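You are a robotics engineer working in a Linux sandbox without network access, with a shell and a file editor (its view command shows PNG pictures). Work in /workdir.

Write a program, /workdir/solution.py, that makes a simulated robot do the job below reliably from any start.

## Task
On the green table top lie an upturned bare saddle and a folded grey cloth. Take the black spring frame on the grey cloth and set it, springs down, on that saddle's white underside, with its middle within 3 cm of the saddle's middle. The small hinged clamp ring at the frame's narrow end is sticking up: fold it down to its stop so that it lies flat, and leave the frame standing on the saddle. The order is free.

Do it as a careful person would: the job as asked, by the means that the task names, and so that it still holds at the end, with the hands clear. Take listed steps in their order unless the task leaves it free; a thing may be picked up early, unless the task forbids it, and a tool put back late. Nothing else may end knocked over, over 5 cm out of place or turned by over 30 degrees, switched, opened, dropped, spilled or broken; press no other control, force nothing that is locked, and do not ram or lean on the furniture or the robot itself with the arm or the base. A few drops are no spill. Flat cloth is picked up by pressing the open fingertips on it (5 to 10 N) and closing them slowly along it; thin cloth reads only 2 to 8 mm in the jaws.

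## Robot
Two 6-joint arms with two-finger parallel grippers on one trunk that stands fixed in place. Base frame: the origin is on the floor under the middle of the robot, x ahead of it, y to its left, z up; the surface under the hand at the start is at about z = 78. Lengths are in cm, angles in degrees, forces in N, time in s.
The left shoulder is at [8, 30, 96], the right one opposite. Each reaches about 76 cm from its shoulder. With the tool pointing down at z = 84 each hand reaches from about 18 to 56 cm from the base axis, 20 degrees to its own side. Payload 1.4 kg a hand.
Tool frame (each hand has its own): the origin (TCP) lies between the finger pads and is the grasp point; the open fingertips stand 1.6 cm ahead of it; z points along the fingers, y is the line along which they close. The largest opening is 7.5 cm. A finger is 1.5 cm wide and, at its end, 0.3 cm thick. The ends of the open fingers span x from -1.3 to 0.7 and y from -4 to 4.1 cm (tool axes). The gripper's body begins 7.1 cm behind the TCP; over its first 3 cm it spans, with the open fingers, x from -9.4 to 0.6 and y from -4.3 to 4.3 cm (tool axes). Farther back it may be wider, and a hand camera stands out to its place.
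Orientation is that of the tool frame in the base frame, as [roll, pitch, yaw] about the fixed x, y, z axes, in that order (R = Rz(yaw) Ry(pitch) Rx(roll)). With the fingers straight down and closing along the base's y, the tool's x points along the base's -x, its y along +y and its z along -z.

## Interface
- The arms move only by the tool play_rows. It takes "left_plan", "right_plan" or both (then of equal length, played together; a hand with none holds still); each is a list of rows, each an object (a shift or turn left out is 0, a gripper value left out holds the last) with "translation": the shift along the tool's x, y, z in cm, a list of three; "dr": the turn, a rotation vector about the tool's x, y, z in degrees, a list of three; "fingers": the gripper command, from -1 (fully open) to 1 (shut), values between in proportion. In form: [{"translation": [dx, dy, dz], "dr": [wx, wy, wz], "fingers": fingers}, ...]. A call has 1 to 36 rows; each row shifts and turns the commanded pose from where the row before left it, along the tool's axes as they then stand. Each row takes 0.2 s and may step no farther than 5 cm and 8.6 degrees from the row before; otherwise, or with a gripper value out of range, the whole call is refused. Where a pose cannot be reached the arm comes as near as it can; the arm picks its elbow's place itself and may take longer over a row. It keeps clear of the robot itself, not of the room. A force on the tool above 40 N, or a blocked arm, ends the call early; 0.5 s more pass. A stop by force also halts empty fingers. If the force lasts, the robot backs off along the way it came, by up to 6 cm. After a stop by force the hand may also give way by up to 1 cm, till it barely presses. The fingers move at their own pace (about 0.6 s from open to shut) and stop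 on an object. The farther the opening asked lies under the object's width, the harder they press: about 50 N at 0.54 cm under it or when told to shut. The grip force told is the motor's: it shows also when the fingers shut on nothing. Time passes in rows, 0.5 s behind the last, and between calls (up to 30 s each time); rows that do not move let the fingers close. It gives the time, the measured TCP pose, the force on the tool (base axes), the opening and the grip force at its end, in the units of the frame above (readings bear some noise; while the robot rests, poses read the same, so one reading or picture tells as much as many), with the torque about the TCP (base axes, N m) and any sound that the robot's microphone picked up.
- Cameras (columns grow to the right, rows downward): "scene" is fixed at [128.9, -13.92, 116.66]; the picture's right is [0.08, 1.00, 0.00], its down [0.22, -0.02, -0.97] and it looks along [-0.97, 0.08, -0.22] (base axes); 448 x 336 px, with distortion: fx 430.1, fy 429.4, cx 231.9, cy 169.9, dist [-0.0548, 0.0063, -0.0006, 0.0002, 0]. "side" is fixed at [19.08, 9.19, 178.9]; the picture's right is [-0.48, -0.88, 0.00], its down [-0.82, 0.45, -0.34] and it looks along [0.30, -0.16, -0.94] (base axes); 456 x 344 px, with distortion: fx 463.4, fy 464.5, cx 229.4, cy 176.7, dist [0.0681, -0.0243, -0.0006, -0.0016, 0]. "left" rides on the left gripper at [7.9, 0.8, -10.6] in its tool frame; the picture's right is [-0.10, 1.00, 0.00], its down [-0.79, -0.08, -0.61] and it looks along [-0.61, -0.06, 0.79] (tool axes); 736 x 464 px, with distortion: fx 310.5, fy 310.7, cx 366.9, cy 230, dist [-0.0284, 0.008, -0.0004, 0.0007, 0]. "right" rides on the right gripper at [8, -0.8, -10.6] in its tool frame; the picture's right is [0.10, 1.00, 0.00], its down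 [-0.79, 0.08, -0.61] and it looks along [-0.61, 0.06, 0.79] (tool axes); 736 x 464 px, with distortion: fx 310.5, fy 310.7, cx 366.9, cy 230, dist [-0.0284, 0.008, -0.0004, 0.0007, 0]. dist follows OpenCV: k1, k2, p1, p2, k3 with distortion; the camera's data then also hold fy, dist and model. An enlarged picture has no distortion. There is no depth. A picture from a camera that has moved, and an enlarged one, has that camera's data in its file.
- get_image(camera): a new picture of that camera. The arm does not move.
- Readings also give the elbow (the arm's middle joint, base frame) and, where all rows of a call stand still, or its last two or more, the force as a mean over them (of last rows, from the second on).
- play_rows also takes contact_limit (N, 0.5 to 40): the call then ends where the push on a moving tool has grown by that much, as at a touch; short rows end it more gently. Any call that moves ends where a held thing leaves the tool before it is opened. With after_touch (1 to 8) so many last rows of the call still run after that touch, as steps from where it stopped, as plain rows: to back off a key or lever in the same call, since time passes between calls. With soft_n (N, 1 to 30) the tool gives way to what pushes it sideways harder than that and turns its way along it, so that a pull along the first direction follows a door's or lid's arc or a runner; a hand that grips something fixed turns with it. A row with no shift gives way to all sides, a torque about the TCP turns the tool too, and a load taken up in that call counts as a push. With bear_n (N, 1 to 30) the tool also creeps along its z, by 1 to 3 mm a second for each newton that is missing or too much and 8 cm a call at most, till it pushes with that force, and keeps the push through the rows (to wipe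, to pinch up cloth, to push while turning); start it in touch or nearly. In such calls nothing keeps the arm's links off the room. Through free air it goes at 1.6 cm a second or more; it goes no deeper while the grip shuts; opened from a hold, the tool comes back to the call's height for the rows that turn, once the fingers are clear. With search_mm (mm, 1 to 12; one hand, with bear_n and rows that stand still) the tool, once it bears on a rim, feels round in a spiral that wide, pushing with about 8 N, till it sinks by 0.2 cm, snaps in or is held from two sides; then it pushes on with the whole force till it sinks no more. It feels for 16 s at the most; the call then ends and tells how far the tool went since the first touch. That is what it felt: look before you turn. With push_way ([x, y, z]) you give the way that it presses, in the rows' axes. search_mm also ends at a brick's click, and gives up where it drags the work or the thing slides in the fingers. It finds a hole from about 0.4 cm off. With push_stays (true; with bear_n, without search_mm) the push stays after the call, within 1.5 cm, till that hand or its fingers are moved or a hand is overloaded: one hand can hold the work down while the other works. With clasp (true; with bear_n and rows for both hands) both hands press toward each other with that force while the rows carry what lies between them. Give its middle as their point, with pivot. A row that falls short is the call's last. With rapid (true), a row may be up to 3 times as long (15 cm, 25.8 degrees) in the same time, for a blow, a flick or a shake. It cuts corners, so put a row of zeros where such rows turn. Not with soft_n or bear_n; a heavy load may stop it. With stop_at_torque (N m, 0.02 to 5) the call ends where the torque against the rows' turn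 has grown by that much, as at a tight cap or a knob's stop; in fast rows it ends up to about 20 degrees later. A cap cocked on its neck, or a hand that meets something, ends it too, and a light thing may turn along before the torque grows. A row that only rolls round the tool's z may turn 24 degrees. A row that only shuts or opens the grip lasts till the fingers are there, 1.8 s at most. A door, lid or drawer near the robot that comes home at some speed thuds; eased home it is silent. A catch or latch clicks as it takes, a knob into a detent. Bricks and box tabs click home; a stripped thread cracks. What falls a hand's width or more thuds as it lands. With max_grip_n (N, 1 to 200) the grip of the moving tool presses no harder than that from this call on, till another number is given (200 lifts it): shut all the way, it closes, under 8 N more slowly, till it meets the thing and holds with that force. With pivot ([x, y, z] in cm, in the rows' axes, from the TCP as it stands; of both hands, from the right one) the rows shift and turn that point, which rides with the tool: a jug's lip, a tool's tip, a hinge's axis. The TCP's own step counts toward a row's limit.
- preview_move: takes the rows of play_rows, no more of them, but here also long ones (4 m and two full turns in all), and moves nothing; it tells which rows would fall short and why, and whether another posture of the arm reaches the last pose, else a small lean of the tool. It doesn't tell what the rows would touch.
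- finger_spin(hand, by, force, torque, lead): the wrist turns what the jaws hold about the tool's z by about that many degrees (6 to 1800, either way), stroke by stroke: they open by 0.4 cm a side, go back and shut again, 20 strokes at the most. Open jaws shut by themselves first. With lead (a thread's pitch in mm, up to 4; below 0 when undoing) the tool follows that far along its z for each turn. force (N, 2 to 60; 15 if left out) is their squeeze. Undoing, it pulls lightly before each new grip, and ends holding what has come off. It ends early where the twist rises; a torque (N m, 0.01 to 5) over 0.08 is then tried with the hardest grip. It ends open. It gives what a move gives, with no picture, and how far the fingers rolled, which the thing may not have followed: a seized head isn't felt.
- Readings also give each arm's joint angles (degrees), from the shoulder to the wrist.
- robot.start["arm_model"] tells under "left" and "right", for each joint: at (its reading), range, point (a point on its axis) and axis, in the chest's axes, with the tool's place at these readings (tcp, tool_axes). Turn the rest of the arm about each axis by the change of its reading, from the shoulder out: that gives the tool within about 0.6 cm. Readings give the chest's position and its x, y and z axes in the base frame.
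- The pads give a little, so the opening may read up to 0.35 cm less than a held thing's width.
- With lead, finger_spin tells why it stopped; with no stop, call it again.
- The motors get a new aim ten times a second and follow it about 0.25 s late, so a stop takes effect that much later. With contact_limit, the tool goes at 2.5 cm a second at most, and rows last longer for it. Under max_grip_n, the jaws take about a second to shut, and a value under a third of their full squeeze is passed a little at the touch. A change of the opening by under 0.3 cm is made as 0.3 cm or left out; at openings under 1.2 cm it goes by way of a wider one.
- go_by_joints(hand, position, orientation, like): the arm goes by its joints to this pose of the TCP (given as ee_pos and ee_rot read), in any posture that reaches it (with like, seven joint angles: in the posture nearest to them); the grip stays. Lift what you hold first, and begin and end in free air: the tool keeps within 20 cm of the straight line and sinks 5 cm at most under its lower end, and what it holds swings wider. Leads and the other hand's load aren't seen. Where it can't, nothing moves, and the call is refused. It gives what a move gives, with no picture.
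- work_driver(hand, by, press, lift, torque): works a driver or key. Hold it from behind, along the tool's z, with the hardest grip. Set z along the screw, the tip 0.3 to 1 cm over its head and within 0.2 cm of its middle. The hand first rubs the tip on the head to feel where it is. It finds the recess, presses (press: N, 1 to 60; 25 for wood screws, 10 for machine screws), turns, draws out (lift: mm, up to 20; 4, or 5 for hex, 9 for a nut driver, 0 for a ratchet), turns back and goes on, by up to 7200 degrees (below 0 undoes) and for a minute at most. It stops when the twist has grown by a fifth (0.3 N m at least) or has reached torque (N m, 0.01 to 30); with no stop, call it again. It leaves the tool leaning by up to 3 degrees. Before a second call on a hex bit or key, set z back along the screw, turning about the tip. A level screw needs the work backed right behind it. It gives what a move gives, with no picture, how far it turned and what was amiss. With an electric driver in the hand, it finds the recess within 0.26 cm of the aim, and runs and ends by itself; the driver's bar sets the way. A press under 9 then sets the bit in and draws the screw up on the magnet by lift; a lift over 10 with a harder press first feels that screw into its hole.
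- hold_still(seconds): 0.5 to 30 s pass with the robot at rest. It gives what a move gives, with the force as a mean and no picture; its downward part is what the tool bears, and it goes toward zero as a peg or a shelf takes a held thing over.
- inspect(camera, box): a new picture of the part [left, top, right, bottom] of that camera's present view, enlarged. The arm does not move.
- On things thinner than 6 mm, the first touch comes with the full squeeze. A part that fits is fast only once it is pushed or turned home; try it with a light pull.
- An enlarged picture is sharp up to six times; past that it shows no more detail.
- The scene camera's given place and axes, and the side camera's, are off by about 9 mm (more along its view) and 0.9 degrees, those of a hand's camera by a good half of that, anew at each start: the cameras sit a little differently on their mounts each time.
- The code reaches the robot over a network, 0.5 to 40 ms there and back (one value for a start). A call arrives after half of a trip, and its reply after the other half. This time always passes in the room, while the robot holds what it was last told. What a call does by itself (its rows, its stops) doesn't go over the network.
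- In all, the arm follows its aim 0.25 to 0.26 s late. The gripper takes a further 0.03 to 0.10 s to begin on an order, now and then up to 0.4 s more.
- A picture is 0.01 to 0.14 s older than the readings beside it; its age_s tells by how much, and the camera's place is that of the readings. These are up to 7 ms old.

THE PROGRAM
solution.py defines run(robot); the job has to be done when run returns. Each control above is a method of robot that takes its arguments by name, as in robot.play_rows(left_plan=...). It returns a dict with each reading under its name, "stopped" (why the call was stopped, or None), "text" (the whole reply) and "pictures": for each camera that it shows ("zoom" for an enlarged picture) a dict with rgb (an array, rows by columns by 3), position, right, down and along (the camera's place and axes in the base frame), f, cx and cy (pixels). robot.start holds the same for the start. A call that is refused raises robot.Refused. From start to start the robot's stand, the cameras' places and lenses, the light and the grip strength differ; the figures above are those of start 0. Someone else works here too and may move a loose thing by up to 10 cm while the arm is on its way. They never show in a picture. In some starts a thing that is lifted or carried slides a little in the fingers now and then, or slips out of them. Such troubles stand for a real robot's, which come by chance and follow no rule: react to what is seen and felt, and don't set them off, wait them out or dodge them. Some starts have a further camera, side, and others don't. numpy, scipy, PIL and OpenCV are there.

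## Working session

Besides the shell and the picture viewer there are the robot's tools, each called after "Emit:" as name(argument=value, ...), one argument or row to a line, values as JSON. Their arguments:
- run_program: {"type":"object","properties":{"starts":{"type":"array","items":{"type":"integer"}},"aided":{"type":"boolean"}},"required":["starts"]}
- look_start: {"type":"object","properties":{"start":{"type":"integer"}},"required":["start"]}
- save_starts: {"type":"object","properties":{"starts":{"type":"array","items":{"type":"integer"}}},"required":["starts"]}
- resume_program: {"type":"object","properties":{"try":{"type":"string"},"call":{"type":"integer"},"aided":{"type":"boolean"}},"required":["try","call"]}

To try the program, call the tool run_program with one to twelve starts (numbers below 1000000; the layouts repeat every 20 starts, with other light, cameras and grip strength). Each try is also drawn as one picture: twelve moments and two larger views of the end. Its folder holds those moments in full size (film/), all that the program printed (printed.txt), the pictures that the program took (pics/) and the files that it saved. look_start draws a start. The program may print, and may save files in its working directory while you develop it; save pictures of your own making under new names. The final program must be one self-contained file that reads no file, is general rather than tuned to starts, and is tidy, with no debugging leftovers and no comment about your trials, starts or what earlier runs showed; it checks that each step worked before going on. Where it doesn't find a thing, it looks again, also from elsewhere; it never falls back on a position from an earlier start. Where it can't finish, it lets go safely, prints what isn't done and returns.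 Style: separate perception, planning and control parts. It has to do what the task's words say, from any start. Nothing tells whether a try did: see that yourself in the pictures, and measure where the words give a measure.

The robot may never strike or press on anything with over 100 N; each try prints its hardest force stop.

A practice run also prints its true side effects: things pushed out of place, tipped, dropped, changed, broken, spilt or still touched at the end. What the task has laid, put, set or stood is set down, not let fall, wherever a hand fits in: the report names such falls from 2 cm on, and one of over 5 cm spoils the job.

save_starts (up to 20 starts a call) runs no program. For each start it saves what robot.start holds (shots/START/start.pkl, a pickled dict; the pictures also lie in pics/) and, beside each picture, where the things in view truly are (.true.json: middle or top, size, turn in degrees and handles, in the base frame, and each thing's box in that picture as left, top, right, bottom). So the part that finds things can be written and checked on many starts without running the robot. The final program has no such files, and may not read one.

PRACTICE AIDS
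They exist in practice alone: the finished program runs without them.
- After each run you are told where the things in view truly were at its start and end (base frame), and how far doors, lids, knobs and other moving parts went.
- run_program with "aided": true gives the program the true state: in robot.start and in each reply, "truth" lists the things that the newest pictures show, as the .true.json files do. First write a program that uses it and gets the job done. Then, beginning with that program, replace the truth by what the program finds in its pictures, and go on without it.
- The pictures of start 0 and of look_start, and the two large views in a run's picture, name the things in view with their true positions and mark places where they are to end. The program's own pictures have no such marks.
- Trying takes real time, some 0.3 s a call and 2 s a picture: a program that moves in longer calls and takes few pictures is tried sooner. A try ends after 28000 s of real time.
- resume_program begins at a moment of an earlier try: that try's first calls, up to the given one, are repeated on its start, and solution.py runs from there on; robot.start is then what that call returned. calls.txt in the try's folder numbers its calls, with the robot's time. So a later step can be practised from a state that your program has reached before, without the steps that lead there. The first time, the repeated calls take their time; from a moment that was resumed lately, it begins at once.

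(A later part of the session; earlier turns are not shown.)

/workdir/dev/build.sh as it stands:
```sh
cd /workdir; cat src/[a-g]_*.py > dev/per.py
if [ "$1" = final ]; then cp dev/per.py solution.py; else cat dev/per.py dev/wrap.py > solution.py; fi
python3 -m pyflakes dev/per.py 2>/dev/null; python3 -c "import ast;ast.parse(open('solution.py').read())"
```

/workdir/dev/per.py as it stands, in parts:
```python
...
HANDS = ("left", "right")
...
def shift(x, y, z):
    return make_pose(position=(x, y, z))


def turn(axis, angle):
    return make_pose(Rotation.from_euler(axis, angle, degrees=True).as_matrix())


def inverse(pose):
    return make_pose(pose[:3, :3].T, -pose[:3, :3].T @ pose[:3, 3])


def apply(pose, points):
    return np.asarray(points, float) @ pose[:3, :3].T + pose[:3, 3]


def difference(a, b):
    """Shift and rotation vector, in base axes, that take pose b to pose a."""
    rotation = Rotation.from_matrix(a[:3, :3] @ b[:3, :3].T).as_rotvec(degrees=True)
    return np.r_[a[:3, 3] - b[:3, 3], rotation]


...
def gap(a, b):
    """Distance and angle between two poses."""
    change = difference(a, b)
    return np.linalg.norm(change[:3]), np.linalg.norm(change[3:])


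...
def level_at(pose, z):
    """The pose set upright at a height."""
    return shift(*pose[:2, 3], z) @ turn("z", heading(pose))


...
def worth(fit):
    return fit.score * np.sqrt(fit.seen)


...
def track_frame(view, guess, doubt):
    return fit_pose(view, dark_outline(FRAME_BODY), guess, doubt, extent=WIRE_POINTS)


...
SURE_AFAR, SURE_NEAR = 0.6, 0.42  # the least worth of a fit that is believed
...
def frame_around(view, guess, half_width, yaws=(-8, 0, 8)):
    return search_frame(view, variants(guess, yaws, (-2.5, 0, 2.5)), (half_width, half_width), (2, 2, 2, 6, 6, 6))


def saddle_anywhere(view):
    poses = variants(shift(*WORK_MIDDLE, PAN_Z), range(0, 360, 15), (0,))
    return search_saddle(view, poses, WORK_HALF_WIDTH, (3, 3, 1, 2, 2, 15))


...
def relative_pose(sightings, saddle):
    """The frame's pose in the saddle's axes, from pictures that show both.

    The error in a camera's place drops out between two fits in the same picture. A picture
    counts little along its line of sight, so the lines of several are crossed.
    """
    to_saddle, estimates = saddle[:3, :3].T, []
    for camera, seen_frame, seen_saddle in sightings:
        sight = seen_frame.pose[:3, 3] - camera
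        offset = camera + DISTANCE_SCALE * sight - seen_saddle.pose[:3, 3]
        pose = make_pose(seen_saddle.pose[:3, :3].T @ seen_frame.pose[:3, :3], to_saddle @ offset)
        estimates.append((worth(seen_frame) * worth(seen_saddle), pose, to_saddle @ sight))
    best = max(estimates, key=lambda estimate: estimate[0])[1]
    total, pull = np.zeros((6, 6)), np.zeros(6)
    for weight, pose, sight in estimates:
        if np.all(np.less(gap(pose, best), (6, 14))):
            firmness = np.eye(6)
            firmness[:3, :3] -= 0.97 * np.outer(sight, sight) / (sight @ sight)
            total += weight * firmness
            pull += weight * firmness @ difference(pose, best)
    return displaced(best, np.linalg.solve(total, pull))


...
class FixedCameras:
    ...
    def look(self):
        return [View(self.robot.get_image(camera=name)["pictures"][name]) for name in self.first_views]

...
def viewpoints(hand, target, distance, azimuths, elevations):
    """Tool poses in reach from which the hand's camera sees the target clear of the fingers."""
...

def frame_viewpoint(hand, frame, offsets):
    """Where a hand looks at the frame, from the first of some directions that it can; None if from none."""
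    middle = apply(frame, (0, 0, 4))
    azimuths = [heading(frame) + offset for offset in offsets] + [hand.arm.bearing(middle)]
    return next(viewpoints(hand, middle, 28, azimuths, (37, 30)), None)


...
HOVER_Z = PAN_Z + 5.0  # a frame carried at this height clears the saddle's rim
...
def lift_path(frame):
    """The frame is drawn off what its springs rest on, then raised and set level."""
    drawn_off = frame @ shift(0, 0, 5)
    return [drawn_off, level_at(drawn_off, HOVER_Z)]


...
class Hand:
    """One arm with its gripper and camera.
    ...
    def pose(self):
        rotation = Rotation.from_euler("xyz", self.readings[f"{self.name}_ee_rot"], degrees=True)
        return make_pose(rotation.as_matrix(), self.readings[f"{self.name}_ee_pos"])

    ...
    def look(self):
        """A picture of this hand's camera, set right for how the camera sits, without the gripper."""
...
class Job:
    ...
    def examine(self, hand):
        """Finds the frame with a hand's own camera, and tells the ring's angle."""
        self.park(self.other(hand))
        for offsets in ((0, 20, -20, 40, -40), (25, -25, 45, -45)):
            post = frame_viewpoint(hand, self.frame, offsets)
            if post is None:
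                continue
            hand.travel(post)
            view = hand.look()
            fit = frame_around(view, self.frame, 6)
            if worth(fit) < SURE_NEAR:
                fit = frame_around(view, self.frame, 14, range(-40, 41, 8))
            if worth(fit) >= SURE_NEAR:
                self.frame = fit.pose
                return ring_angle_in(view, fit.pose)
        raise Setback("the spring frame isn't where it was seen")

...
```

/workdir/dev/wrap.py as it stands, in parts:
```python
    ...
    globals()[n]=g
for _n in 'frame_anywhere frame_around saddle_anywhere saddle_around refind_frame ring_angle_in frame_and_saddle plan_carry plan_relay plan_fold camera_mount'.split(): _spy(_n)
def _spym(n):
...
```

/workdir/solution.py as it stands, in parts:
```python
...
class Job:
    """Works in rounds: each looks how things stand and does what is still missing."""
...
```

View /workdir/dev/m319.png

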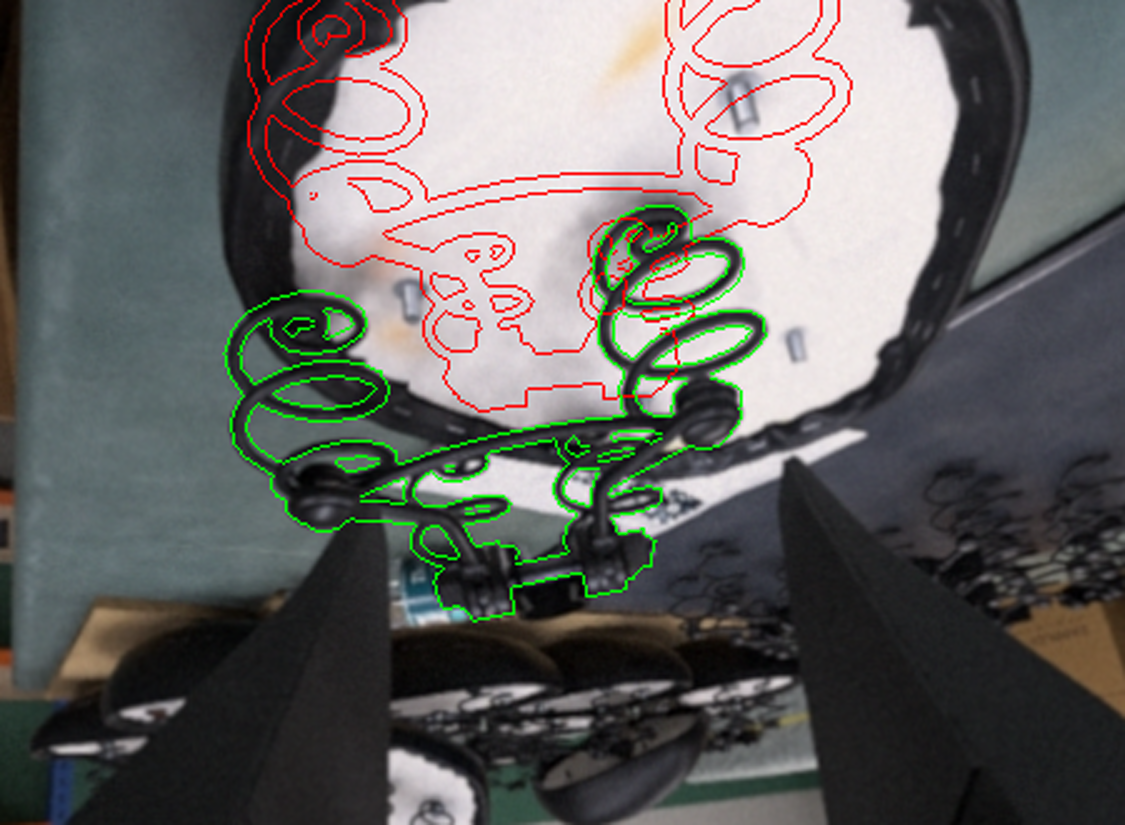

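```bash
cd /workdir; ls runs | sed 's/_.*//' | sort | uniq -c | tr '\n' ' '; cat > dev/t46.py <<'EOF'
# error of hand views (fit vs truth) from the logs of aided runs
import sys,pickle,glob,re; sys.path.insert(0,'dev')
from per import *
np.set_printoptions(precision=1,suppress=True,linewidth=200)
class R: pass
def things(r):
    th=r['truth']; th=th['things'] if isinstance(th,dict) else th
    return {t['name']:t for t in th if t['centre'][0]<78 and abs(t['centre'][1])<45}
out=[]
for d in sorted(glob.glob('runs/02[2-8]_*')+glob.glob('runs/03[0-9]_*')):
    try: L=pickle.load(open(d+'/log.pkl','rb'))
    except Exception: continue
    if 'truth' not in L[0][2]: continue
    rb=R(); rb.start=L[0][2]; hands={n:Hand(rb,n) for n in HANDS}
    for i,(n,kw,r) in enumerate(L):
        if n=='play_rows':
            for h in hands.values():
                if h.name+'_plan' in kw: h.readings=r
        if n=='get_image' and kw['camera'] in HANDS:
            h=hands[kw['camera']]; th=things(r)
            if h.opening<7 or 'spring frame' not in th or th['spring frame']['tilt']>3: continue
            f=th['spring frame']; F=shift(*f['centre'])@turn('z',f['yaw']+90)@shift(0,0,-4.3)
            rb.get_image=lambda camera:r
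            v=h.look(); dist=np.linalg.norm(v.pose[:3,3]-apply(F,(0,0,4)))
            if not 24<dist<34: continue
            out.append(dict(d=d,i=i,F=F,view=v,hand=h.name,joints=h.readings[h.name+'_joint angles'],pose=h.pose))
for o in out:
    v=o['view']; v.rgb=None; v.grey=v.grey.astype(np.uint8); v.tone=v.tone.astype(np.float16)
pickle.dump(out,open('dev/exam.pkl','wb')); print(len(out))
EOF
python3 dev/t46.py; ls -la dev/exam.pkl; df -h . | tail -1
```

```text
      6 010      12 011       1 012       1 013       8 014       1 015      10 016       1 017       1 018       6 019       5 020       1 021       2 022       3 023       4 024       3 025      12 026       4 027       3 028      12 029       1 030      12 031       1 032       1 033       1 034       1 035      10 036       6 037       8 038 188
-rw-r--r-- 1 agent agent 256967413 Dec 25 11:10 dev/exam.pkl
/dev/vda        252G  6.0G   76G   8% /
```

```bash
cd /workdir; cat > dev/t47.py <<'EOF'
import sys,pickle; sys.path.insert(0,'dev')
from per import *
np.set_printoptions(precision=1,suppress=True,linewidth=200)
O=pickle.load(open('dev/exam.pkl','rb'))
res=[]
for o in O:
    v=o['view']; v.tone=v.tone.astype(np.float32)
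    f=frame_around(v,o['F'],6)
    if worth(f)<SURE_NEAR:
        gs=[v.pose@turn('x',a)@inverse(v.pose)@o['F'] for a in (-12,-6,6,12)]
        f=max((frame_around(v,g,6) for g in gs),key=worth); wide=1
    else: wide=0
    e=difference(f.pose,o['F']); Rc=v.pose[:3,:3]
    res.append((o['d'][5:],o['i'],o['hand'],wide,worth(f),e[:3],e[3:]@Rc,np.array(o['joints'])))
    v.tone=None
pickle.dump(res,open('dev/exam_res.pkl','wb'))
A=np.array([np.r_[r[5],r[6]] for r in res if r[4]>=SURE_NEAR])
print(len(A),len(res)); 
for p in (0,2,10,50,90,98,100): print(p,np.percentile(A,p,axis=0))
for r in sorted(res,key=lambda r:-np.linalg.norm(r[6]))[:25]: print(r[0],r[1],r[2],r[3],'%.2f'%r[4],r[5],r[6],r[7])
print([ (r[0],r[1],round(r[4],2)) for r in res if r[3]])
EOF
timeout 550 python3 dev/t47.py
```

```text
188 188
0 [-1.2 -2.4 -1.8 -4.4 -3.  -5.4]
2 [-1.1 -1.5 -1.6 -3.1 -2.9 -4. ]
10 [-0.7 -1.  -1.3 -2.2 -2.3 -2.6]
50 [ 0.   0.  -0.1  0.5 -0.   0.2]
90 [0.5 1.  1.1 3.5 2.1 3.3]
98 [0.9 1.8 1.4 4.6 3.  4.7]
100 [1.6 3.1 3.1 5.6 4.1 6.7]
037_start310 75 right 0 0.60 [1.6 3.1 3.1] [-2.4  2.3  6.7] [ 38.   49.9   0.   27.8  81.5 128.7  63.9]
037_start305 57 left 0 0.55 [ 0.   1.7 -1.7] [ 5.6 -2.5  3.6] [36.9 42.4  0.  41.2 53.4 85.7 -4.6]
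038_start316 79 right 0 0.56 [-0.2 -0.2  0.6] [-1.4  4.1 -5.1] [ 31.9  37.1   0.   51.   73.5 128.3  62.3]
038_start319 9 left 0 0.72 [ 1.  -1.8  2.2] [-4.4  0.9 -4.9] [ 23.2  15.7   0.   92.5  39.6 103.1  19.6]
038_start319 38 left 0 0.70 [ 0.7 -2.4  1.7] [-3.8  0.8 -5.4] [ 27.6  19.3   0.   86.2  43.2 106.9  25.2]
036_start305 30 left 0 0.66 [-0.8  1.1 -1.4] [ 3.6 -3.   4.5] [ 22.9  16.6   0.   93.8  35.5 101.9  16.6]
036_start304 28 left 0 0.66 [-1.   1.5 -1.6] [ 4.7 -0.2  4.4] [ 17.7  13.2   0.   99.4  33.  100.   13.9]
036_start304 9 left 0 0.69 [-1.   1.6 -1.5] [ 4.5 -0.4  4.6] [ 18.2  13.9   0.   97.4  35.3 100.1  15. ]
036_start304 52 left 0 0.68 [-0.6  2.  -1.5] [4.2 0.4 4.8] [ 29.5  12.6   0.  106.7  28.6 103.8  20.8]
036_start304 53 left 0 0.68 [-0.5  2.  -1.5] [4.2 0.2 4.8] [ 29.5  12.6   0.  106.7  28.6 103.8  20.8]
037_start305 9 left 0 0.67 [-0.7  1.3 -1.3] [ 3.4 -2.2  4.8] [ 24.3  19.3   0.   88.6  38.9 103.5  20.3]
036_start305 9 left 0 0.66 [-0.6  1.3 -1.3] [ 3.4 -2.3  4.7] [ 24.3  19.4   0.   88.8  38.6 103.5  19.9]
027_start105 28 left 0 0.66 [-0.9  1.2 -1.6] [ 4.  -2.3  4.2] [ 22.8  12.4   0.   99.2  34.3 101.6  16.2]
027_start105 9 left 0 0.70 [-0.7  1.4 -1.3] [ 3.8 -1.4  4.4] [ 26.9  15.3   0.   94.5  38.  104.4  22.1]
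037_start305 30 left 0 0.68 [-0.8  1.  -1.4] [ 3.4 -2.1  4.4] [ 22.8  16.6   0.   94.   35.7 101.9  16.5]
037_start306 75 right 0 0.56 [-1.1 -1.2 -1.8] [ 4.7 -1.2 -2.7] [ 33.2  11.7   0.   83.5  65.1 120.   54.6]
028_start126 55 right 0 0.60 [-1.1 -1.  -1.7] [ 5.  -0.7 -1.8] [ 33.9  17.2   0.   76.4  67.1 120.4  55.9]
027_start106 236 right 0 0.65 [-1.1 -1.3 -1.6] [ 4.4 -1.9 -2.2] [ 35.6  17.3   0.   78.1  67.4 120.7  58.3]
027_start106 77 right 0 0.63 [-1.1 -1.4 -1.5] [ 4.4 -1.5 -2.4] [ 36.1  16.2   0.   80.2  67.6 121.7  60.7]
027_start106 180 right 0 0.60 [-1.  -1.  -1.5] [ 4.5 -1.5 -2.2] [ 31.1  16.    0.   81.4  64.2 119.3  55.6]
027_start106 202 right 0 0.59 [-1.  -1.1 -1.4] [ 4.5 -1.4 -2.3] [ 32.   17.4   0.   80.   65.1 120.6  57.5]
024_start42 69 left 0 0.69 [ 0.6 -0.8  1.4] [-3.2 -2.9  2.9] [22.1 15.7  0.  94.9 35.6 99.8 13.9]
028_start106 56 right 0 0.66 [-1.  -1.3 -1.6] [ 4.4 -1.3 -2.5] [ 35.9  14.7   0.   80.9  67.6 121.6  60.6]
027_start106 114 right 0 0.67 [-1.  -1.4 -1.5] [ 4.3 -1.1 -2.5] [ 36.2  15.6   0.   80.7  67.9 121.7  60.8]
027_start106 152 right 0 0.64 [-1.  -1.3 -1.5] [ 4.3 -1.7 -2.2] [ 36.3  15.5   0.   81.   67.5 121.7  60.9]
[]
```

```bash
cd /workdir; cp -r src dev/src_038; python3 - <<'EOF'
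import re
def sub(f,a,b):
    s=open(f).read(); assert s.count(a)==1,(f,a,s.count(a)); open(f,'w').write(s.replace(a,b))
sub('src/d_scene.py',"np.less(gap(pose, best), (6, 14))","np.less(gap(pose, best), (10, 14))")
sub('src/d_scene.py','''def saddle_anywhere(view):''','''def frame_astray(view, guess):
    """A wider search: the frame may have been moved, or the hand may droop more than it reads."""
    guesses = [view.pose @ turn("x", nod) @ inverse(view.pose) @ guess for nod in (0, -9, 9)]
    return max((frame_around(view, pose, 14, range(-40, 41, 8)) for pose in guesses), key=worth)


def saddle_anywhere(view):''')
sub('src/g_job.py',"fit = frame_around(view, self.frame, 14, range(-40, 41, 8))","fit = frame_astray(view, self.frame)")
sub('src/g_job.py','''        for offsets in ((0, 20, -20, 40, -40), (25, -25, 45, -45)):
            post = frame_viewpoint(hand, self.frame, offsets)
''','''        for distance, offsets in ((28, (0, 20, -20, 40, -40)), (34, (25, -25, 45, -45))):
            post = frame_viewpoint(hand, self.frame, distance, offsets)
''')
sub('src/e_plan.py',"def frame_viewpoint(hand, frame, offsets):","def frame_viewpoint(hand, frame, distance, offsets):")
sub('src/e_plan.py',"viewpoints(hand, middle, 28, azimuths","viewpoints(hand, middle, distance, azimuths")
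sub('src/e_plan.py',"level_at(drawn_off, HOVER_Z)]","level_at(drawn_off, max(HOVER_Z, drawn_off[2, 3]))]")
EOF
sed -i 's/frame_anywhere frame_around saddle_anywhere/frame_anywhere frame_around frame_astray saddle_anywhere/' dev/wrap.py
sh dev/build.sh; cat dev/v_drop.py; cat dev/sum.py; cat > dev/t48.py <<'EOF'
import sys,pickle,time; sys.path.insert(0,'dev')
from per import *
np.set_printoptions(precision=2,suppress=True,linewidth=200)
class R: pass
L=pickle.load(open('runs/038_start319/log.pkl','rb'))
rb=R(); rb.start=L[0][2]; hands={n:Hand(rb,n) for n in HANDS}
for i,g in ((118,shift(53.2,-22.6,86.3)@turn('z',-51)),(133,shift(51.9,-23.4,85.7)@turn('z',-51))):
    rb.get_image=lambda camera:L[i][2]; hands['left'].readings=L[i-1][2]
    v=hands['left'].look(); t=time.time(); f=frame_astray(v,g); print(f.score,f.seen,difference(f.pose,g),time.time()-t)
EOF
python3 dev/t48.py
```

```text
# ---- test: let the frame go part-way through the first transit
_play=Hand.play; _bo=Job.bring_over; _d={'armed':False,'done':False}
def _bo2(s,*a):
    _d['armed']=not _d['done']
    try: return _bo(s,*a)
    finally: _d['armed']=False
Job.bring_over=_bo2
def _play2(s,rows):
    if _d['armed'] and not _d['done'] and len(rows)>8:
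        _d['done']=True
        u=(abs(s.robot.start['pictures']['scene']['position'][0])*7.31)%1
        k=int((0.62+0.25*u)*len(rows)); rows=[dict(r) for r in rows[:k+2]]; rows[k]['fingers']=-1.0
        _pr('DROP at',k,u); _play(s,rows); _play(s,[{'translation':[0,0,-2]}]*2); _play(s,[{'fingers':1.0}])
        s.robot.get_image(camera='scene')
        s.readings=dict(s.readings,stopped='test drop'); return
    _play(s,rows)
Hand.play=_play2
import sys,glob,re
for d in sorted(glob.glob(f'/workdir/runs/{sys.argv[1]}_*')):
    t=open(d+'/log.txt').read(); o=[]
    for l in t.split('\n'):
        m=re.search(r'Ring\((\S+) (\S+)\)',l)
        if m: o.append(f'r{float(m[1]):g}/{m[2]}')
        m=re.search(r'TRUE seat p (\S+)',l)
        if m: o.append(f'T{m[1]}')
        if l.startswith('SETBACK work') or l.startswith('SETBACK advance') or l.startswith('SETBACK survey'): o.append('['+re.sub(r'stopped in row|the commanded.*|.left hand.','',l[16:])+']')
        if l=='PICK_UP': o.append('PICK')
        m=re.search(r'frame_and_saddle: .*, (\[.*)\) \[',l)
        if m: o.append('rel('+','.join(f'{float(x):.1f}' for x in re.findall(r'-?[0-9]+\.[0-9]*',m[1]))+')')
        if 'frame_and_saddle' in l and 'None' in l: o.append('relNone')
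        if 'Traceback' in l: o.append('CRASH')
    print(d.split('/')[-1],' '.join(o))
0.5741375905010001 0.9861111111111112 [  0.21  -4.58   6.84 -11.6    0.17   0.54] 1.4922597408294678
0.27579238651013643 0.9722222222222222 [  1.09  -3.83   7.9  -10.62  -2.19  -4.48] 1.4998600482940674
```

```bash
cd /workdir; cat >> dev/t48.py <<'EOF'
    f2=frame_around(v,f.pose,3); print('  again',f2.score,difference(f2.pose,g))
    f2=track_frame(v,f.pose,(2,2,2,6,6,6)); print('  track',f2.score,difference(f2.pose,g))
EOF
python3 dev/t48.py
```

```text
0.5741375905010001 0.9861111111111112 [  0.21  -4.58   6.84 -11.6    0.17   0.54] 1.528594970703125
  again 0.5647799034333661 [  0.19  -4.58   6.84 -11.68   0.37   0.43]
  track 0.5647799034333661 [  0.19  -4.58   6.84 -11.68   0.37   0.43]
0.27579238651013643 0.9722222222222222 [  1.09  -3.83   7.9  -10.62  -2.19  -4.48] 1.5279667377471924
  again 0.5624789043535793 [  1.74  -3.98   8.19 -11.97  -0.29  -0.11]
  track 0.32671766884287906 [  0.84  -3.77   8.05 -11.07  -0.35  -5.57]
```

```bash
cd /workdir; python3 - <<'EOF'
def sub(f,a,b):
    s=open(f).read(); assert s.count(a)==1,(f,a,s.count(a)); open(f,'w').write(s.replace(a,b))
sub('src/d_scene.py','''    return max((frame_around(view, pose, 14, range(-40, 41, 8)) for pose in guesses), key=worth)
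''','''    rough = max((frame_around(view, pose, 14, range(-40, 41, 8)) for pose in guesses), key=worth)
    return max(rough, frame_around(view, rough.pose, 3), key=worth)
''')
EOF
sh dev/build.sh; python3 dev/t48.py | grep -v '^ '; cat dev/v_drop.py >> solution.py
```

```text
0.5741375905010001 0.9861111111111112 [  0.21  -4.58   6.84 -11.6    0.17   0.54] 1.786180019378662
0.5624789043535793 0.9861111111111112 [  1.74  -3.98   8.19 -11.97  -0.29  -0.11] 1.8224220275878906
```

Emit:
run_program(
  starts=[319,313],
  aided=true,
)

```text
start 319: the program ran to its end; ended at 667 s after 210 calls; force stops 0; side effects: saddle frame tipped; saddle frame was dropped, not set down; picture: runs/039_start319/film.png
truly, at the start (base frame, cm): spring frame middle [56.9, 13.0, 84.3], turned -90.0 degrees; bicycle saddle middle [55.9, -17.6, 82.4], turned -111.0 degrees; seat post clamp middle [58.6, 13.0, 89.3], turned to 80.0 degrees (shut 0.0, open 100.0); flange nut middle [51.0, -31.6, 78.3], turned -50.0 degrees; flange nut middle [55.1, -36.6, 78.3], turned -21.0 degrees; flange nut middle [57.0, -33.7, 78.3], turned -67.0 degrees; flange nut middle [57.2, -35.0, 78.3], turned -44.0 degrees; flange nut middle [58.9, -32.0, 78.3], turned -90.0 degrees; folded cleaning cloth middle [57.0, 13.0, 79.0], turned -90.0 degrees; torn bag of nuts middle [72.2, -38.7, 79.4]
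truly, at the end (base frame, cm): spring frame middle [67.0, 13.2, 82.6], turned 101.0 degrees; bicycle saddle middle [56.1, -17.7, 82.4], turned -109.0 degrees; seat post clamp middle [69.8, 13.8, 79.2], turned to -0.0 degrees (shut 0.0, open 100.0); flange nut middle [51.0, -31.6, 78.3], turned -50.0 degrees; flange nut middle [55.1, -36.6, 78.3], turned -21.0 degrees; flange nut middle [57.0, -33.7, 78.3], turned -67.0 degrees; flange nut middle [57.2, -35.0, 78.3], turned -44.0 degrees; flange nut middle [58.9, -32.0, 78.3], turned -90.0 degrees; folded cleaning cloth middle [56.2, 14.0, 79.0], turned -83.0 degrees; torn bag of nuts middle [72.2, -38.7, 79.4]; bottle cap middle [59.3, -71.6, 81.0], turned -53.0 degrees
truly, parts that move: seat post clamp turns from 0 (shut) to 100 (open) degrees: 80 at the start, -0 to 80 on the way, -0 at the end; seat post clamp turns from 0 (shut) to 100 (open) degrees: 33.9 at the start, 10 to 33.9 on the way, 10 at the end; seat post clamp turns from 0 (shut) to 100 (open) degrees: -0 at the start, -0 to -0 on the way, -0 at the end; seat post clamp turns from 0 (shut) to 100 (open) degrees: -0 at the start, -0 to -0 on the way, -0 at the end; seat post clamp turns from 0 (shut) to 100 (open) degrees: 9.9 at the start, -0 to 9.9 on the way, -0 at the end; seat post clamp turns from 0 (shut) to 100 (open) degrees: -0 at the start, -0 to -0 on the way, -0 at the end
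Looking again: the spring frame has left the fingers
Looking again: the spring frame wasn't found
Looking again: the spring frame wasn't found
Looking again: the spring frame wasn't found
Looking again: the spring frame wasn't found
Looking again: the spring frame wasn't found
Looking again: the spring frame wasn't found
Looking again: the spring frame wasn't found
Looking again: the spring frame wasn't found
Looking again: the spring frame wasn't found
Looking again: the spring frame wasn't found
Looking again: the spring frame wasn't found
Not done: the clamp ring wasn't seen to lie flat.
Not done: the spring frame wasn't seen to stand in the middle of the saddle.

start 313: the program ran to its end; ended at 658 s after 201 calls; force stops 0; side effects: saddle frame tipped; saddle was pushed out of place; saddle frame was dropped, not set down; spring frame was let fall 11 cm into its place; picture: runs/039_start313/film.png
truly, at the start (base frame, cm): spring frame middle [56.9, 18.0, 84.3], turned -90.0 degrees; bicycle saddle middle [55.9, -12.6, 82.4], turned -111.0 degrees; seat post clamp middle [58.6, 18.0, 89.3], turned to 80.0 degrees (shut 0.0, open 100.0); flange nut middle [51.0, -26.6, 78.3], turned -50.0 degrees; flange nut middle [55.1, -31.6, 78.3], turned -21.0 degrees; flange nut middle [57.0, -28.7, 78.3], turned -67.0 degrees; flange nut middle [57.2, -30.0, 78.3], turned -44.0 degrees; flange nut middle [58.9, -27.0, 78.3], turned -90.0 degrees; folded cleaning cloth middle [57.0, 18.0, 79.0], turned -90.0 degrees; torn bag of nuts middle [72.2, -33.7, 79.4]; water bottle middle [67.9, -60.0, 81.0], turned -53.0 degrees
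truly, at the end (base frame, cm): spring frame middle [65.8, 2.8, 85.0], turned -107.0 degrees; bicycle saddle middle [56.3, -11.1, 83.7], turned -119.0 degrees; seat post clamp middle [69.7, 0.7, 84.9], turned to -0.0 degrees (shut 0.0, open 100.0); flange nut middle [51.0, -26.6, 78.3], turned -50.0 degrees; flange nut middle [55.1, -31.6, 78.3], turned -21.0 degrees; flange nut middle [57.2, -30.0, 78.3], turned -44.0 degrees; flange nut middle [57.0, -28.7, 78.3], turned -67.0 degrees; flange nut middle [58.9, -27.0, 78.3], turned -90.0 degrees; folded cleaning cloth middle [56.8, 19.5, 79.0], turned -83.0 degrees; bottle cap middle [59.3, -66.6, 81.0], turned -53.0 degrees; torn bag of nuts middle [72.2, -33.7, 79.4]; water bottle middle [67.9, -60.0, 81.0], turned -53.0 degrees
truly, parts that move: seat post clamp turns from 0 (shut) to 100 (open) degrees: 80 at the start, -0 to 80 on the way, -0 at the end; seat post clamp turns from 0 (shut) to 100 (open) degrees: 31.7 at the start, -0 to 31.7 on the way, -0 at the end; seat post clamp turns from 0 (shut) to 100 (open) degrees: -0 at the start, -0 to -0 on the way, -0 at the end; seat post clamp turns from 0 (shut) to 100 (open) degrees: -0 at the start, -0 to -0 on the way, -0 at the end; seat post clamp turns from 0 (shut) to 100 (open) degrees: -0 at the start, -0 to -0 on the way, -0 at the end
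Looking again: the spring frame has left the fingers
Looking again: the spring frame wasn't found
Looking again: the spring frame wasn't found
Looking again: the spring frame wasn't found
Looking again: the spring frame wasn't found
Looking again: the spring frame wasn't found
Looking again: the spring frame wasn't found
Looking again: the spring frame wasn't found
Looking again: the spring frame wasn't found
Looking again: the spring frame wasn't found
Looking again: the spring frame wasn't found
Looking again: the spring frame wasn't found
Not done: the clamp ring wasn't seen to lie flat.
Not done: the spring frame wasn't seen to stand in the middle of the saddle.
```

```bash
cd /workdir; cat dev/v_wrong.py; cat dev/v_noside.py; sh dev/build.sh; cat dev/v_wrong.py dev/v_noside.py >> solution.py
```

```text
_sv=Job.survey; _n=[0]
def _sv2(s):
    _sv(s); _n[0]+=1
    if _n[0]==1:
        rng=np.random.default_rng(int(abs(s.robot.start['left_wrist_force'][0])*1000+s.robot.start['left_ee_pos'][0]*100))
        a,b=rng.uniform(0,2*np.pi,2)
        s.frame=shift(9*np.cos(a),9*np.sin(a),0)@s.frame@turn('z',rng.uniform(-20,20))
        s.saddle=shift(9*np.cos(b),9*np.sin(b),0)@s.saddle@turn('z',rng.uniform(-20,20))
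        _pr('WRONG',_fmt(s.frame),_fmt(s.saddle))
Job.survey=_sv2

_fc=FixedCameras.__init__
def _fci(s,robot):
    _fc(s,robot); s.first_views.pop('side',None)
FixedCameras.__init__=_fci
```

```bash
cd /workdir; cat > dev/v_offseat.py <<'EOF'

# ---- test: the first set-down is aimed well off the seat
_lu=Job.line_up; _sd=Job.set_down; _o={'n':0}
def _off(s):
    a=(abs(s.robot.start['pictures']['scene']['position'][0])*7.31)%1*2*np.pi
    return shift(3.2*np.cos(a),3.2*np.sin(a),0) if _o['n']==0 else np.eye(4)
def _lu2(s,hand,held,seat): return _lu(s,hand,held,_off(s)@seat)
def _sd2(s,hand,held,place):
    p=s.saddle@_off(s)@inverse(s.saddle)@place; _o['n']+=1
    return _sd(s,hand,held,p)
Job.line_up=_lu2; Job.set_down=_sd2
EOF
sh dev/build.sh; cat dev/v_offseat.py >> solution.py
```

```text
(no output)
```

Emit:
run_program(
  starts=[319,313,317,306],
  aided=true,
)

```text
start 319: the program ran to its end; ended at 243 s after 158 calls; force stops 0; side effects: none; picture: runs/040_start319/film.png
truly, at the start (base frame, cm): spring frame middle [56.9, 13.0, 84.3], turned -90.0 degrees; bicycle saddle middle [55.9, -17.6, 82.4], turned -111.0 degrees; seat post clamp middle [58.6, 13.0, 89.3], turned to 80.0 degrees (shut 0.0, open 100.0); flange nut middle [51.0, -31.6, 78.3], turned -50.0 degrees; flange nut middle [55.1, -36.6, 78.3], turned -21.0 degrees; flange nut middle [57.0, -33.7, 78.3], turned -67.0 degrees; flange nut middle [57.2, -35.0, 78.3], turned -44.0 degrees; flange nut middle [58.9, -32.0, 78.3], turned -90.0 degrees; folded cleaning cloth middle [57.0, 13.0, 79.0], turned -90.0 degrees; torn bag of nuts middle [72.2, -38.7, 79.4]
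truly, at the end (base frame, cm): spring frame middle [54.8, -18.4, 90.1], turned -135.0 degrees; bicycle saddle middle [55.9, -17.7, 82.4], turned -110.0 degrees; seat post clamp middle [57.1, -20.7, 93.2], turned to -0.0 degrees (shut 0.0, open 100.0); flange nut middle [51.0, -31.6, 78.3], turned -50.0 degrees; flange nut middle [55.1, -36.6, 78.3], turned -21.0 degrees; flange nut middle [57.0, -33.7, 78.3], turned -67.0 degrees; flange nut middle [57.2, -35.0, 78.3], turned -44.0 degrees; flange nut middle [58.9, -32.0, 78.3], turned -90.0 degrees; folded cleaning cloth middle [57.1, 13.0, 79.0], turned -90.0 degrees; torn bag of nuts middle [72.2, -38.7, 79.4]
truly, parts that move: seat post clamp turns from 0 (shut) to 100 (open) degrees: 80 at the start, -0 to 80 on the way, -0 at the end; seat post clamp turns from 0 (shut) to 100 (open) degrees: 30.5 at the start, -0 to 30.5 on the way, -0 at the end; seat post clamp turns from 0 (shut) to 100 (open) degrees: -0 at the start, -0 to -0 on the way, -0 at the end; seat post clamp turns from 0 (shut) to 100 (open) degrees: -0 at the start, -0 to -0 on the way, -0 at the end; seat post clamp turns from 0 (shut) to 100 (open) degrees: -0 at the start, -0 to -0 on the way, -0 at the end
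Looking again: the spring frame isn't where it was seen
Looking again: the spring frame isn't where it was seen
Looking again: the spring frame isn't where it was seen

start 313: the program ran to its end; ended at 121 s after 92 calls; force stops 0; side effects: none; picture: runs/040_start313/film.png
truly, at the start (base frame, cm): spring frame middle [56.9, 18.0, 84.3], turned -90.0 degrees; bicycle saddle middle [55.9, -12.6, 82.4], turned -111.0 degrees; seat post clamp middle [58.6, 18.0, 89.3], turned to 80.0 degrees (shut 0.0, open 100.0); flange nut middle [51.0, -26.6, 78.3], turned -50.0 degrees; flange nut middle [55.1, -31.6, 78.3], turned -21.0 degrees; flange nut middle [57.0, -28.7, 78.3], turned -67.0 degrees; flange nut middle [57.2, -30.0, 78.3], turned -44.0 degrees; flange nut middle [58.9, -27.0, 78.3], turned -90.0 degrees; folded cleaning cloth middle [57.0, 18.0, 79.0], turned -90.0 degrees; torn bag of nuts middle [72.2, -33.7, 79.4]; water bottle middle [67.9, -60.0, 81.0], turned -53.0 degrees
truly, at the end (base frame, cm): spring frame middle [57.0, -13.3, 90.1], turned -135.0 degrees; bicycle saddle middle [55.9, -12.7, 82.4], turned -111.0 degrees; seat post clamp middle [59.4, -15.6, 93.2], turned to -0.0 degrees (shut 0.0, open 100.0); flange nut middle [51.0, -26.6, 78.3], turned -50.0 degrees; flange nut middle [55.1, -31.6, 78.3], turned -21.0 degrees; flange nut middle [57.2, -30.0, 78.3], turned -44.0 degrees; flange nut middle [57.0, -28.7, 78.3], turned -67.0 degrees; flange nut middle [58.9, -27.0, 78.3], turned -90.0 degrees; folded cleaning cloth middle [57.0, 18.0, 79.0], turned -90.0 degrees; bottle cap middle [59.3, -66.6, 81.0], turned -53.0 degrees; torn bag of nuts middle [72.2, -33.7, 79.4]; water bottle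 middle [67.9, -60.0, 81.0], turned -53.0 degrees
truly, parts that move: seat post clamp turns from 0 (shut) to 100 (open) degrees: 80 at the start, -0 to 80 on the way, -0 at the end; seat post clamp turns from 0 (shut) to 100 (open) degrees: 32.4 at the start, -0 to 32.4 on the way, -0 at the end; seat post clamp turns from 0 (shut) to 100 (open) degrees: -0 at the start, -0 to -0 on the way, -0 at the end; seat post clamp turns from 0 (shut) to 100 (open) degrees: -0 at the start, -0 to -0 on the way, -0 at the end; seat post clamp turns from 0 (shut) to 100 (open) degrees: -0 at the start, -0 to -0 on the way, -0 at the end

start 317: the program ran to its end; ended at 493 s after 296 calls; force stops 0; side effects: none; picture: runs/040_start317/film.png
truly, at the start (base frame, cm): spring frame middle [56.9, 13.0, 84.3], turned -90.0 degrees; bicycle saddle middle [55.9, -17.6, 82.4], turned -111.0 degrees; seat post clamp middle [58.6, 13.0, 89.3], turned to 80.0 degrees (shut 0.0, open 100.0); flange nut middle [51.0, -31.6, 78.3], turned -50.0 degrees; flange nut middle [55.1, -36.6, 78.3], turned -21.0 degrees; flange nut middle [57.0, -33.7, 78.3], turned -67.0 degrees; flange nut middle [57.2, -35.0, 78.3], turned -44.0 degrees; flange nut middle [58.9, -32.0, 78.3], turned -90.0 degrees; folded cleaning cloth middle [57.0, 13.0, 79.0], turned -90.0 degrees; torn bag of nuts middle [72.2, -38.7, 79.4]
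truly, at the end (base frame, cm): spring frame middle [55.4, -16.6, 90.1], turned -136.0 degrees; bicycle saddle middle [55.9, -17.6, 82.4], turned -111.0 degrees; seat post clamp middle [57.7, -18.9, 93.2], turned to -0.0 degrees (shut 0.0, open 100.0); flange nut middle [51.0, -31.6, 78.3], turned -50.0 degrees; flange nut middle [55.1, -36.6, 78.3], turned -21.0 degrees; flange nut middle [57.0, -33.7, 78.3], turned -67.0 degrees; flange nut middle [57.2, -35.0, 78.3], turned -44.0 degrees; flange nut middle [58.9, -32.0, 78.3], turned -90.0 degrees; folded cleaning cloth middle [57.0, 13.0, 79.0], turned -90.0 degrees; torn bag of nuts middle [72.2, -38.7, 79.4]
truly, parts that move: seat post clamp turns from 0 (shut) to 100 (open) degrees: 80 at the start, -0 to 80 on the way, -0 at the end; seat post clamp turns from 0 (shut) to 100 (open) degrees: 27.4 at the start, -0 to 27.4 on the way, -0 at the end; seat post clamp turns from 0 (shut) to 100 (open) degrees: -0 at the start, -0 to -0 on the way, -0 at the end; seat post clamp turns from 0 (shut) to 100 (open) degrees: -0 at the start, -0 to -0 on the way, -0 at the end; seat post clamp turns from 0 (shut) to 100 (open) degrees: -0 at the start, -0 to -0 on the way, -0 at the end
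Looking again: the spring frame isn't where it was seen
Looking again: the spring frame isn't where it was seen
Looking again: the spring frame isn't where it was seen
Looking again: the spring frame isn't where it was seen
Looking again: the spring frame isn't where it was seen
Looking again: the spring frame isn't where it was seen
Looking again: the spring frame isn't where it was seen
Looking again: the spring frame isn't where it was seen
Looking again: the spring frame isn't where it was seen
Not done: the clamp ring wasn't seen to lie flat.
Not done: the spring frame wasn't seen to stand in the middle of the saddle.

start 306: the program ran to its end; ended at 147 s after 106 calls; force stops 0; side effects: none; picture: runs/040_start306/film.png
truly, at the start (base frame, cm): spring frame middle [51.9, 13.0, 84.3], turned -90.0 degrees; bicycle saddle middle [50.9, -17.6, 82.4], turned -111.0 degrees; seat post clamp middle [53.6, 13.0, 89.3], turned to 80.0 degrees (shut 0.0, open 100.0); flange nut middle [46.0, -31.6, 78.3], turned -50.0 degrees; flange nut middle [50.1, -36.6, 78.3], turned -21.0 degrees; flange nut middle [52.0, -33.7, 78.3], turned -67.0 degrees; flange nut middle [52.2, -35.0, 78.3], turned -44.0 degrees; flange nut middle [53.9, -32.0, 78.3], turned -90.0 degrees; folded cleaning cloth middle [52.0, 13.0, 79.0], turned -90.0 degrees; torn bag of nuts middle [67.2, -38.7, 79.4]; water bottle middle [62.9, -65.0, 81.0], turned -53.0 degrees
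truly, at the end (base frame, cm): spring frame middle [51.5, -16.5, 90.1], turned -139.0 degrees; bicycle saddle middle [50.9, -17.6, 82.4], turned -111.0 degrees; seat post clamp middle [53.7, -19.0, 93.2], turned to -0.0 degrees (shut 0.0, open 100.0); flange nut middle [46.0, -31.6, 78.3], turned -50.0 degrees; flange nut middle [50.1, -36.6, 78.3], turned -21.0 degrees; flange nut middle [52.2, -35.0, 78.3], turned -44.0 degrees; flange nut middle [52.0, -33.7, 78.3], turned -67.0 degrees; flange nut middle [53.9, -32.0, 78.3], turned -90.0 degrees; folded cleaning cloth middle [52.0, 13.0, 79.0], turned -90.0 degrees; torn bag of nuts middle [67.2, -38.7, 79.4]; bottle cap middle [54.3, -71.6, 81.0], turned -53.0 degrees; water bottle middle [62.9, -65.0, 81.0], turned -53.0 degrees
truly, parts that move: seat post clamp turns from 0 (shut) to 100 (open) degrees: 80 at the start, -0 to 80 on the way, -0 at the end; seat post clamp turns from 0 (shut) to 100 (open) degrees: 26.8 at the start, -0 to 26.8 on the way, -0 at the end; seat post clamp turns from 0 (shut) to 100 (open) degrees: -0 at the start, -0 to -0 on the way, -0 at the end; seat post clamp turns from 0 (shut) to 100 (open) degrees: -0 at the start, -0 to -0 on the way, -0 at the end; seat post clamp turns from 0 (shut) to 100 (open) degrees: -0 at the start, -0 to -0 on the way, -0 at the end
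Looking again: stopped in row 8 (left hand): the held thing left the tool; the commanded pose is now the measured one
```

```bash
cd /workdir; python3 dev/sum.py 040 | cut -c1-1200; for s in 319 317; do echo == $s; grep -n -B9 "SETBACK examine\|SETBACK approach" runs/040_start$s/log.txt | grep -v "trail\|PARK" | cut -c1-170 | head -48; done
```

```text
040_start306 T80.0 r81/2.9 r78/2.3 T26.8 r21/1.7 T-0.0 r0/2.3 PICK r0/2.0 [ 8 : the held thing left the tool; ] r0/2.4 PICK r-3/2.3 rel(-8.7,29.0,4.5,19.0,1.3) rel(-1.0,-3.0,4.1,-26.9,2.3) r-4.5/2.1 rel(-2.0,-2.9,1.1,-29.0,3.8) PICK r-1.5/2.2 rel(-1.8,-2.9,3.8,-26.6,2.2) rel(1.5,0.8,4.6,-24.6,1.0) r-1.5/2.0 rel(0.6,1.2,0.2,-28.9,0.7)
040_start313 T80.0 r81/2.1 r81/2.0 T32.4 r30/2.2 T-0.0 r0/2.8 PICK r0/2.8 rel(-8.7,28.8,4.0,18.0,1.1) rel(-3.6,2.8,5.1,-25.9,1.4) rel(-3.5,0.3,4.9,-27.8,0.9) r-1.5/3.1 rel(-3.3,0.3,0.3,-25.7,0.5) PICK r0/2.5 rel(-3.4,0.6,2.5,-27.0,1.8) rel(1.2,-0.5,5.6,-26.9,1.0) r-1.5/2.6 rel(1.4,-0.3,0.1,-26.1,0.3)
040_start317 T80.0 r81/1.9 r81/1.0 T27.4 r27/1.5 T-0.0 r0/3.1 PICK r0/2.7 rel(-8.6,28.3,3.8,19.9,0.8) rel(2.9,1.1,4.6,-27.8,1.5) rel(2.8,-0.5,4.7,-25.5,1.4) r-3/2.4 rel(3.0,-0.5,0.1,-27.2,0.9) PICK r-1.5/2.4 [the spring frame isn't where it was seen] r-3/2.5 rel(3.0,-0.5,0.1,-27.9,0.7) PICK r1.5/1.7 [the spring frame isn't where it was seen] r-1.5/2.4 rel(2.9,-0.5,0.1,-28.2,0.8) PICK r0/2.1 [the spring frame isn't where it was seen] r-3/2.3 rel(2.9,-0.5,0.1,-27.2,1.0) PICK r0/2.4 [the spring frame isn't where it was seen] r-3/2.5 rel(2.9,-0.6,0.1,-27.9,0.3) PICK r-1.5/2.2 [the spring frame isn't where it was seen] r-3/2.4 rel(2.9,-0.5,0.1,-28.1,0.5) PICK r0/2.1 [the spring frame isn't where it was seen] r-3/2.4 rel(2.9,-0.5,0.1,-27.9,0.9) PICK r0/2.4 [the spring frame isn't where it was seen] r-3/2.4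 rel(2.9,-0.6,0.1,-28.4,0.6) PICK r0/2.2 [the spring frame isn't where it was seen] r-3/2.4 rel(2.9,-0.6,0.1,-26.7,1.1) PICK r-1.5/2.2 [the spring frame isn't where it was seen] r-1.5/2.3 rel(2.9,-0.6,0.1,-27.8,1.0) PICK r0/1.8 rel(2.3,-1.1,2.9,-27.5,3.3) rel(-2.4,2.3,1.3,-28.0,7.7) rel(-1.5,1.6,4.5,-26.3,0.6) r-1.5/3.4 rel(-1.8,0.9,0.0,-27.3,1.0) PICK r-1.5/2.8 rel(-1.4,0.4,2.6,-27.9,0
040_start319 T80.0 r81/2.4 r81/1.9 T29.7 r30/1.2 T-0.0 r0/2.4 PICK r0/2.6 rel(-7.7,28.3,3.2,21.8,2.0) rel(-4.5,1.3,5.0,-27.5,1.9) rel(-3.6,0.2,4.5,-27.8,0.8) r-1.5/2.7 rel(-3.3,0.3,0.1,-27.7,0.9) PICK r-1.5/3.1 [the spring frame isn't where it was seen] r-1.5/2.8 rel(-3.2,0.3,0.1,-28.9,1.5) PICK r-1.5/2.7 [the spring frame isn't where it was seen] r-3/2.9 rel(-3.2,0.2,0.1,-27.2,1.2) PICK r-3/2.6 [the spring frame isn't where it was seen] r-1.5/3.1 rel(-3.4,0.3,0.1,-27.8,1.0) PICK r-1.5/2.5 rel(-3.7,1.6,2.5,-30.0,4.6) rel(1.2,-1.8,3.5,-25.3,0.6) r-3/2.9 rel(-0.7,-1.0,0.1,-26.6,0.3)
== 319
215-  frame_around: Fit(0.18 seen 1.00 [ 54.95 -23.42  84.94] hd -69.3 lean 13.2) [0.6s]
216-  frame_around: Fit(0.65 seen 1.00 [ 53.08 -19.52  90.61] hd -45.6 lean 7.9) [0.3s]
217-  frame_astray: Fit(0.65 seen 1.00 [ 53.08 -19.52  90.61] hd -45.6 lean 7.9) [2.4s]
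218-  ring_angle_in: Ring(-1.5 3.1) [0.2s]
219-APPROACH
220-   #70 t=90.0 l 6 rows -> [46.85, -12.08, 101.92] w=7.51   
222-   #71 get_image left
223-  refind_frame: Fit(0.26 seen 0.99 [ 54.14 -18.38  91.19] hd -49.1 lean 8.5) [0.4s]
224:SETBACK approach the spring frame isn't where it was seen
--
294-   #88 t=128.8 l 1 rows -> [47.0, -12.45, 104.55] w=7.51   
296-   #89 t=129.5 l 1 rows -> [46.85, -12.33, 103.94] w=7.51   
298-   #90 t=130.2 l 1 rows -> [46.76, -12.03, 103.28] w=7.51   
300-   #91 get_image left
301-  refind_frame: Fit(0.23 seen 0.99 [ 52.65 -21.03  92.  ] hd -41.6 lean 8.4) [0.3s]
302:SETBACK approach the spring frame isn't where it was seen
--
372-   #108 t=167.5 l 2 rows -> [47.25, -12.28, 102.59] w=7.51   
374-   #109 t=168.2 l 1 rows -> [47.42, -12.51, 103.86] w=7.51   
376-   #110 t=168.9 l 1 rows -> [46.81, -11.9, 102.28] w=7.51   
378-   #111 get_image left
379-  refind_frame: Fit(0.23 seen 0.99 [ 54.25 -19.08  92.22] hd -43.1 lean 9.5) [0.4s]
380:SETBACK approach the spring frame isn't where it was seen
== 317
201-  frame_around: Fit(0.62 seen 1.00 [ 58.68 -22.08  89.44] hd -46.5 lean 6.7) [0.3s]
202-  ring_angle_in: Ring(-1.5 2.4) [0.2s]
203-APPROACH
204-   #65 t=82.4 l 7 rows -> [52.61, -14.69, 102.96] w=7.46   
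206-   #66 t=83.3 l 1 rows -> [52.56, -14.71, 101.21] w=7.46   
208-   #67 get_image left
209-  refind_frame: Fit(0.32 seen 0.98 [ 59.19 -21.32  89.69] hd -49.8 lean 6.7) [0.3s]
210:SETBACK approach the spring frame isn't where it was seen
--
270-  frame_around: Fit(0.60 seen 1.00 [ 58.92 -22.07  89.52] hd -45.6 lean 6.5) [0.3s]
271-  ring_angle_in: Ring(1.5 1.7) [0.2s]
272-APPROACH
273-   #83 t=115.1 l 7 rows -> [52.68, -14.81, 103.03] w=7.46   
275-   #84 t=115.8 l 1 rows -> [52.8, -14.84, 101.34] w=7.46   
277-   #85 get_image left
278-  refind_frame: Fit(0.31 seen 0.98 [ 58.47 -20.77  89.82] hd -48.1 lean 6.0) [0.3s]
279:SETBACK approach the spring frame isn't where it was seen
--
339-  frame_around: Fit(0.62 seen 1.00 [ 59.01 -22.44  90.29] hd -46.5 lean 7.5) [0.3s]
340-  ring_angle_in: Ring(0.0 2.1) [0.2s]
341-APPROACH
342-   #101 t=148.7 l 7 rows -> [52.91, -14.82, 103.52] w=7.46   
344-   #102 t=149.5 l 1 rows -> [52.91, -14.95, 102.06] w=7.46   
346-   #103 get_image left
347-  refind_frame: Fit(0.25 seen 0.99 [ 60.   -24.2   90.59] hd -41.0 lean 7.8) [0.3s]
348:SETBACK approach the spring frame isn't where it was seen
--
408-  frame_around: Fit(0.60 seen 1.00 [ 59.23 -22.47  90.2 ] hd -45.8 lean 7.3) [0.5s]
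409-  ring_angle_in: Ring(0.0 2.4) [0.2s]
410-APPROACH
411-   #119 t=182.2 l 7 rows -> [53.08, -14.95, 103.57] w=7.46   
413-   #120 t=182.9 l 1 rows -> [52.96, -15.03, 101.89] w=7.46   
415-   #121 get_image left
416-  refind_frame: Fit(0.25 seen 0.98 [ 60.87 -24.35  90.47] hd -49.5 lean 7.9) [0.4s]
417:SETBACK approach the spring frame isn't where it was seen
--
479-APPROACH
480-   #137 t=218.6 l 7 rows -> [53.04, -15.07, 103.72] w=7.46   
482-   #138 t=219.6 l 2 rows -> [52.64, -14.64, 100.49] w=7.46   
484-   #139 t=220.3 l 1 rows -> [52.71, -14.77, 101.07] w=7.46   
486-   #140 get_image left
487-  refind_frame: Fit(0.25 seen 0.98 [ 59.77 -24.25  89.32] hd -46.6 lean 7.5) [0.3s]
488:SETBACK approach the spring frame isn't where it was seen
--
548-  frame_around: Fit(0.59 seen 1.00 [ 59.21 -22.4   90.04] hd -45.8 lean 7.1) [0.5s]
549-  ring_angle_in: Ring(0.0 2.1) [0.2s]
550-APPROACH
551-   #156 t=257.3 l 7 rows -> [52.99, -14.87, 102.96] w=7.46   
```

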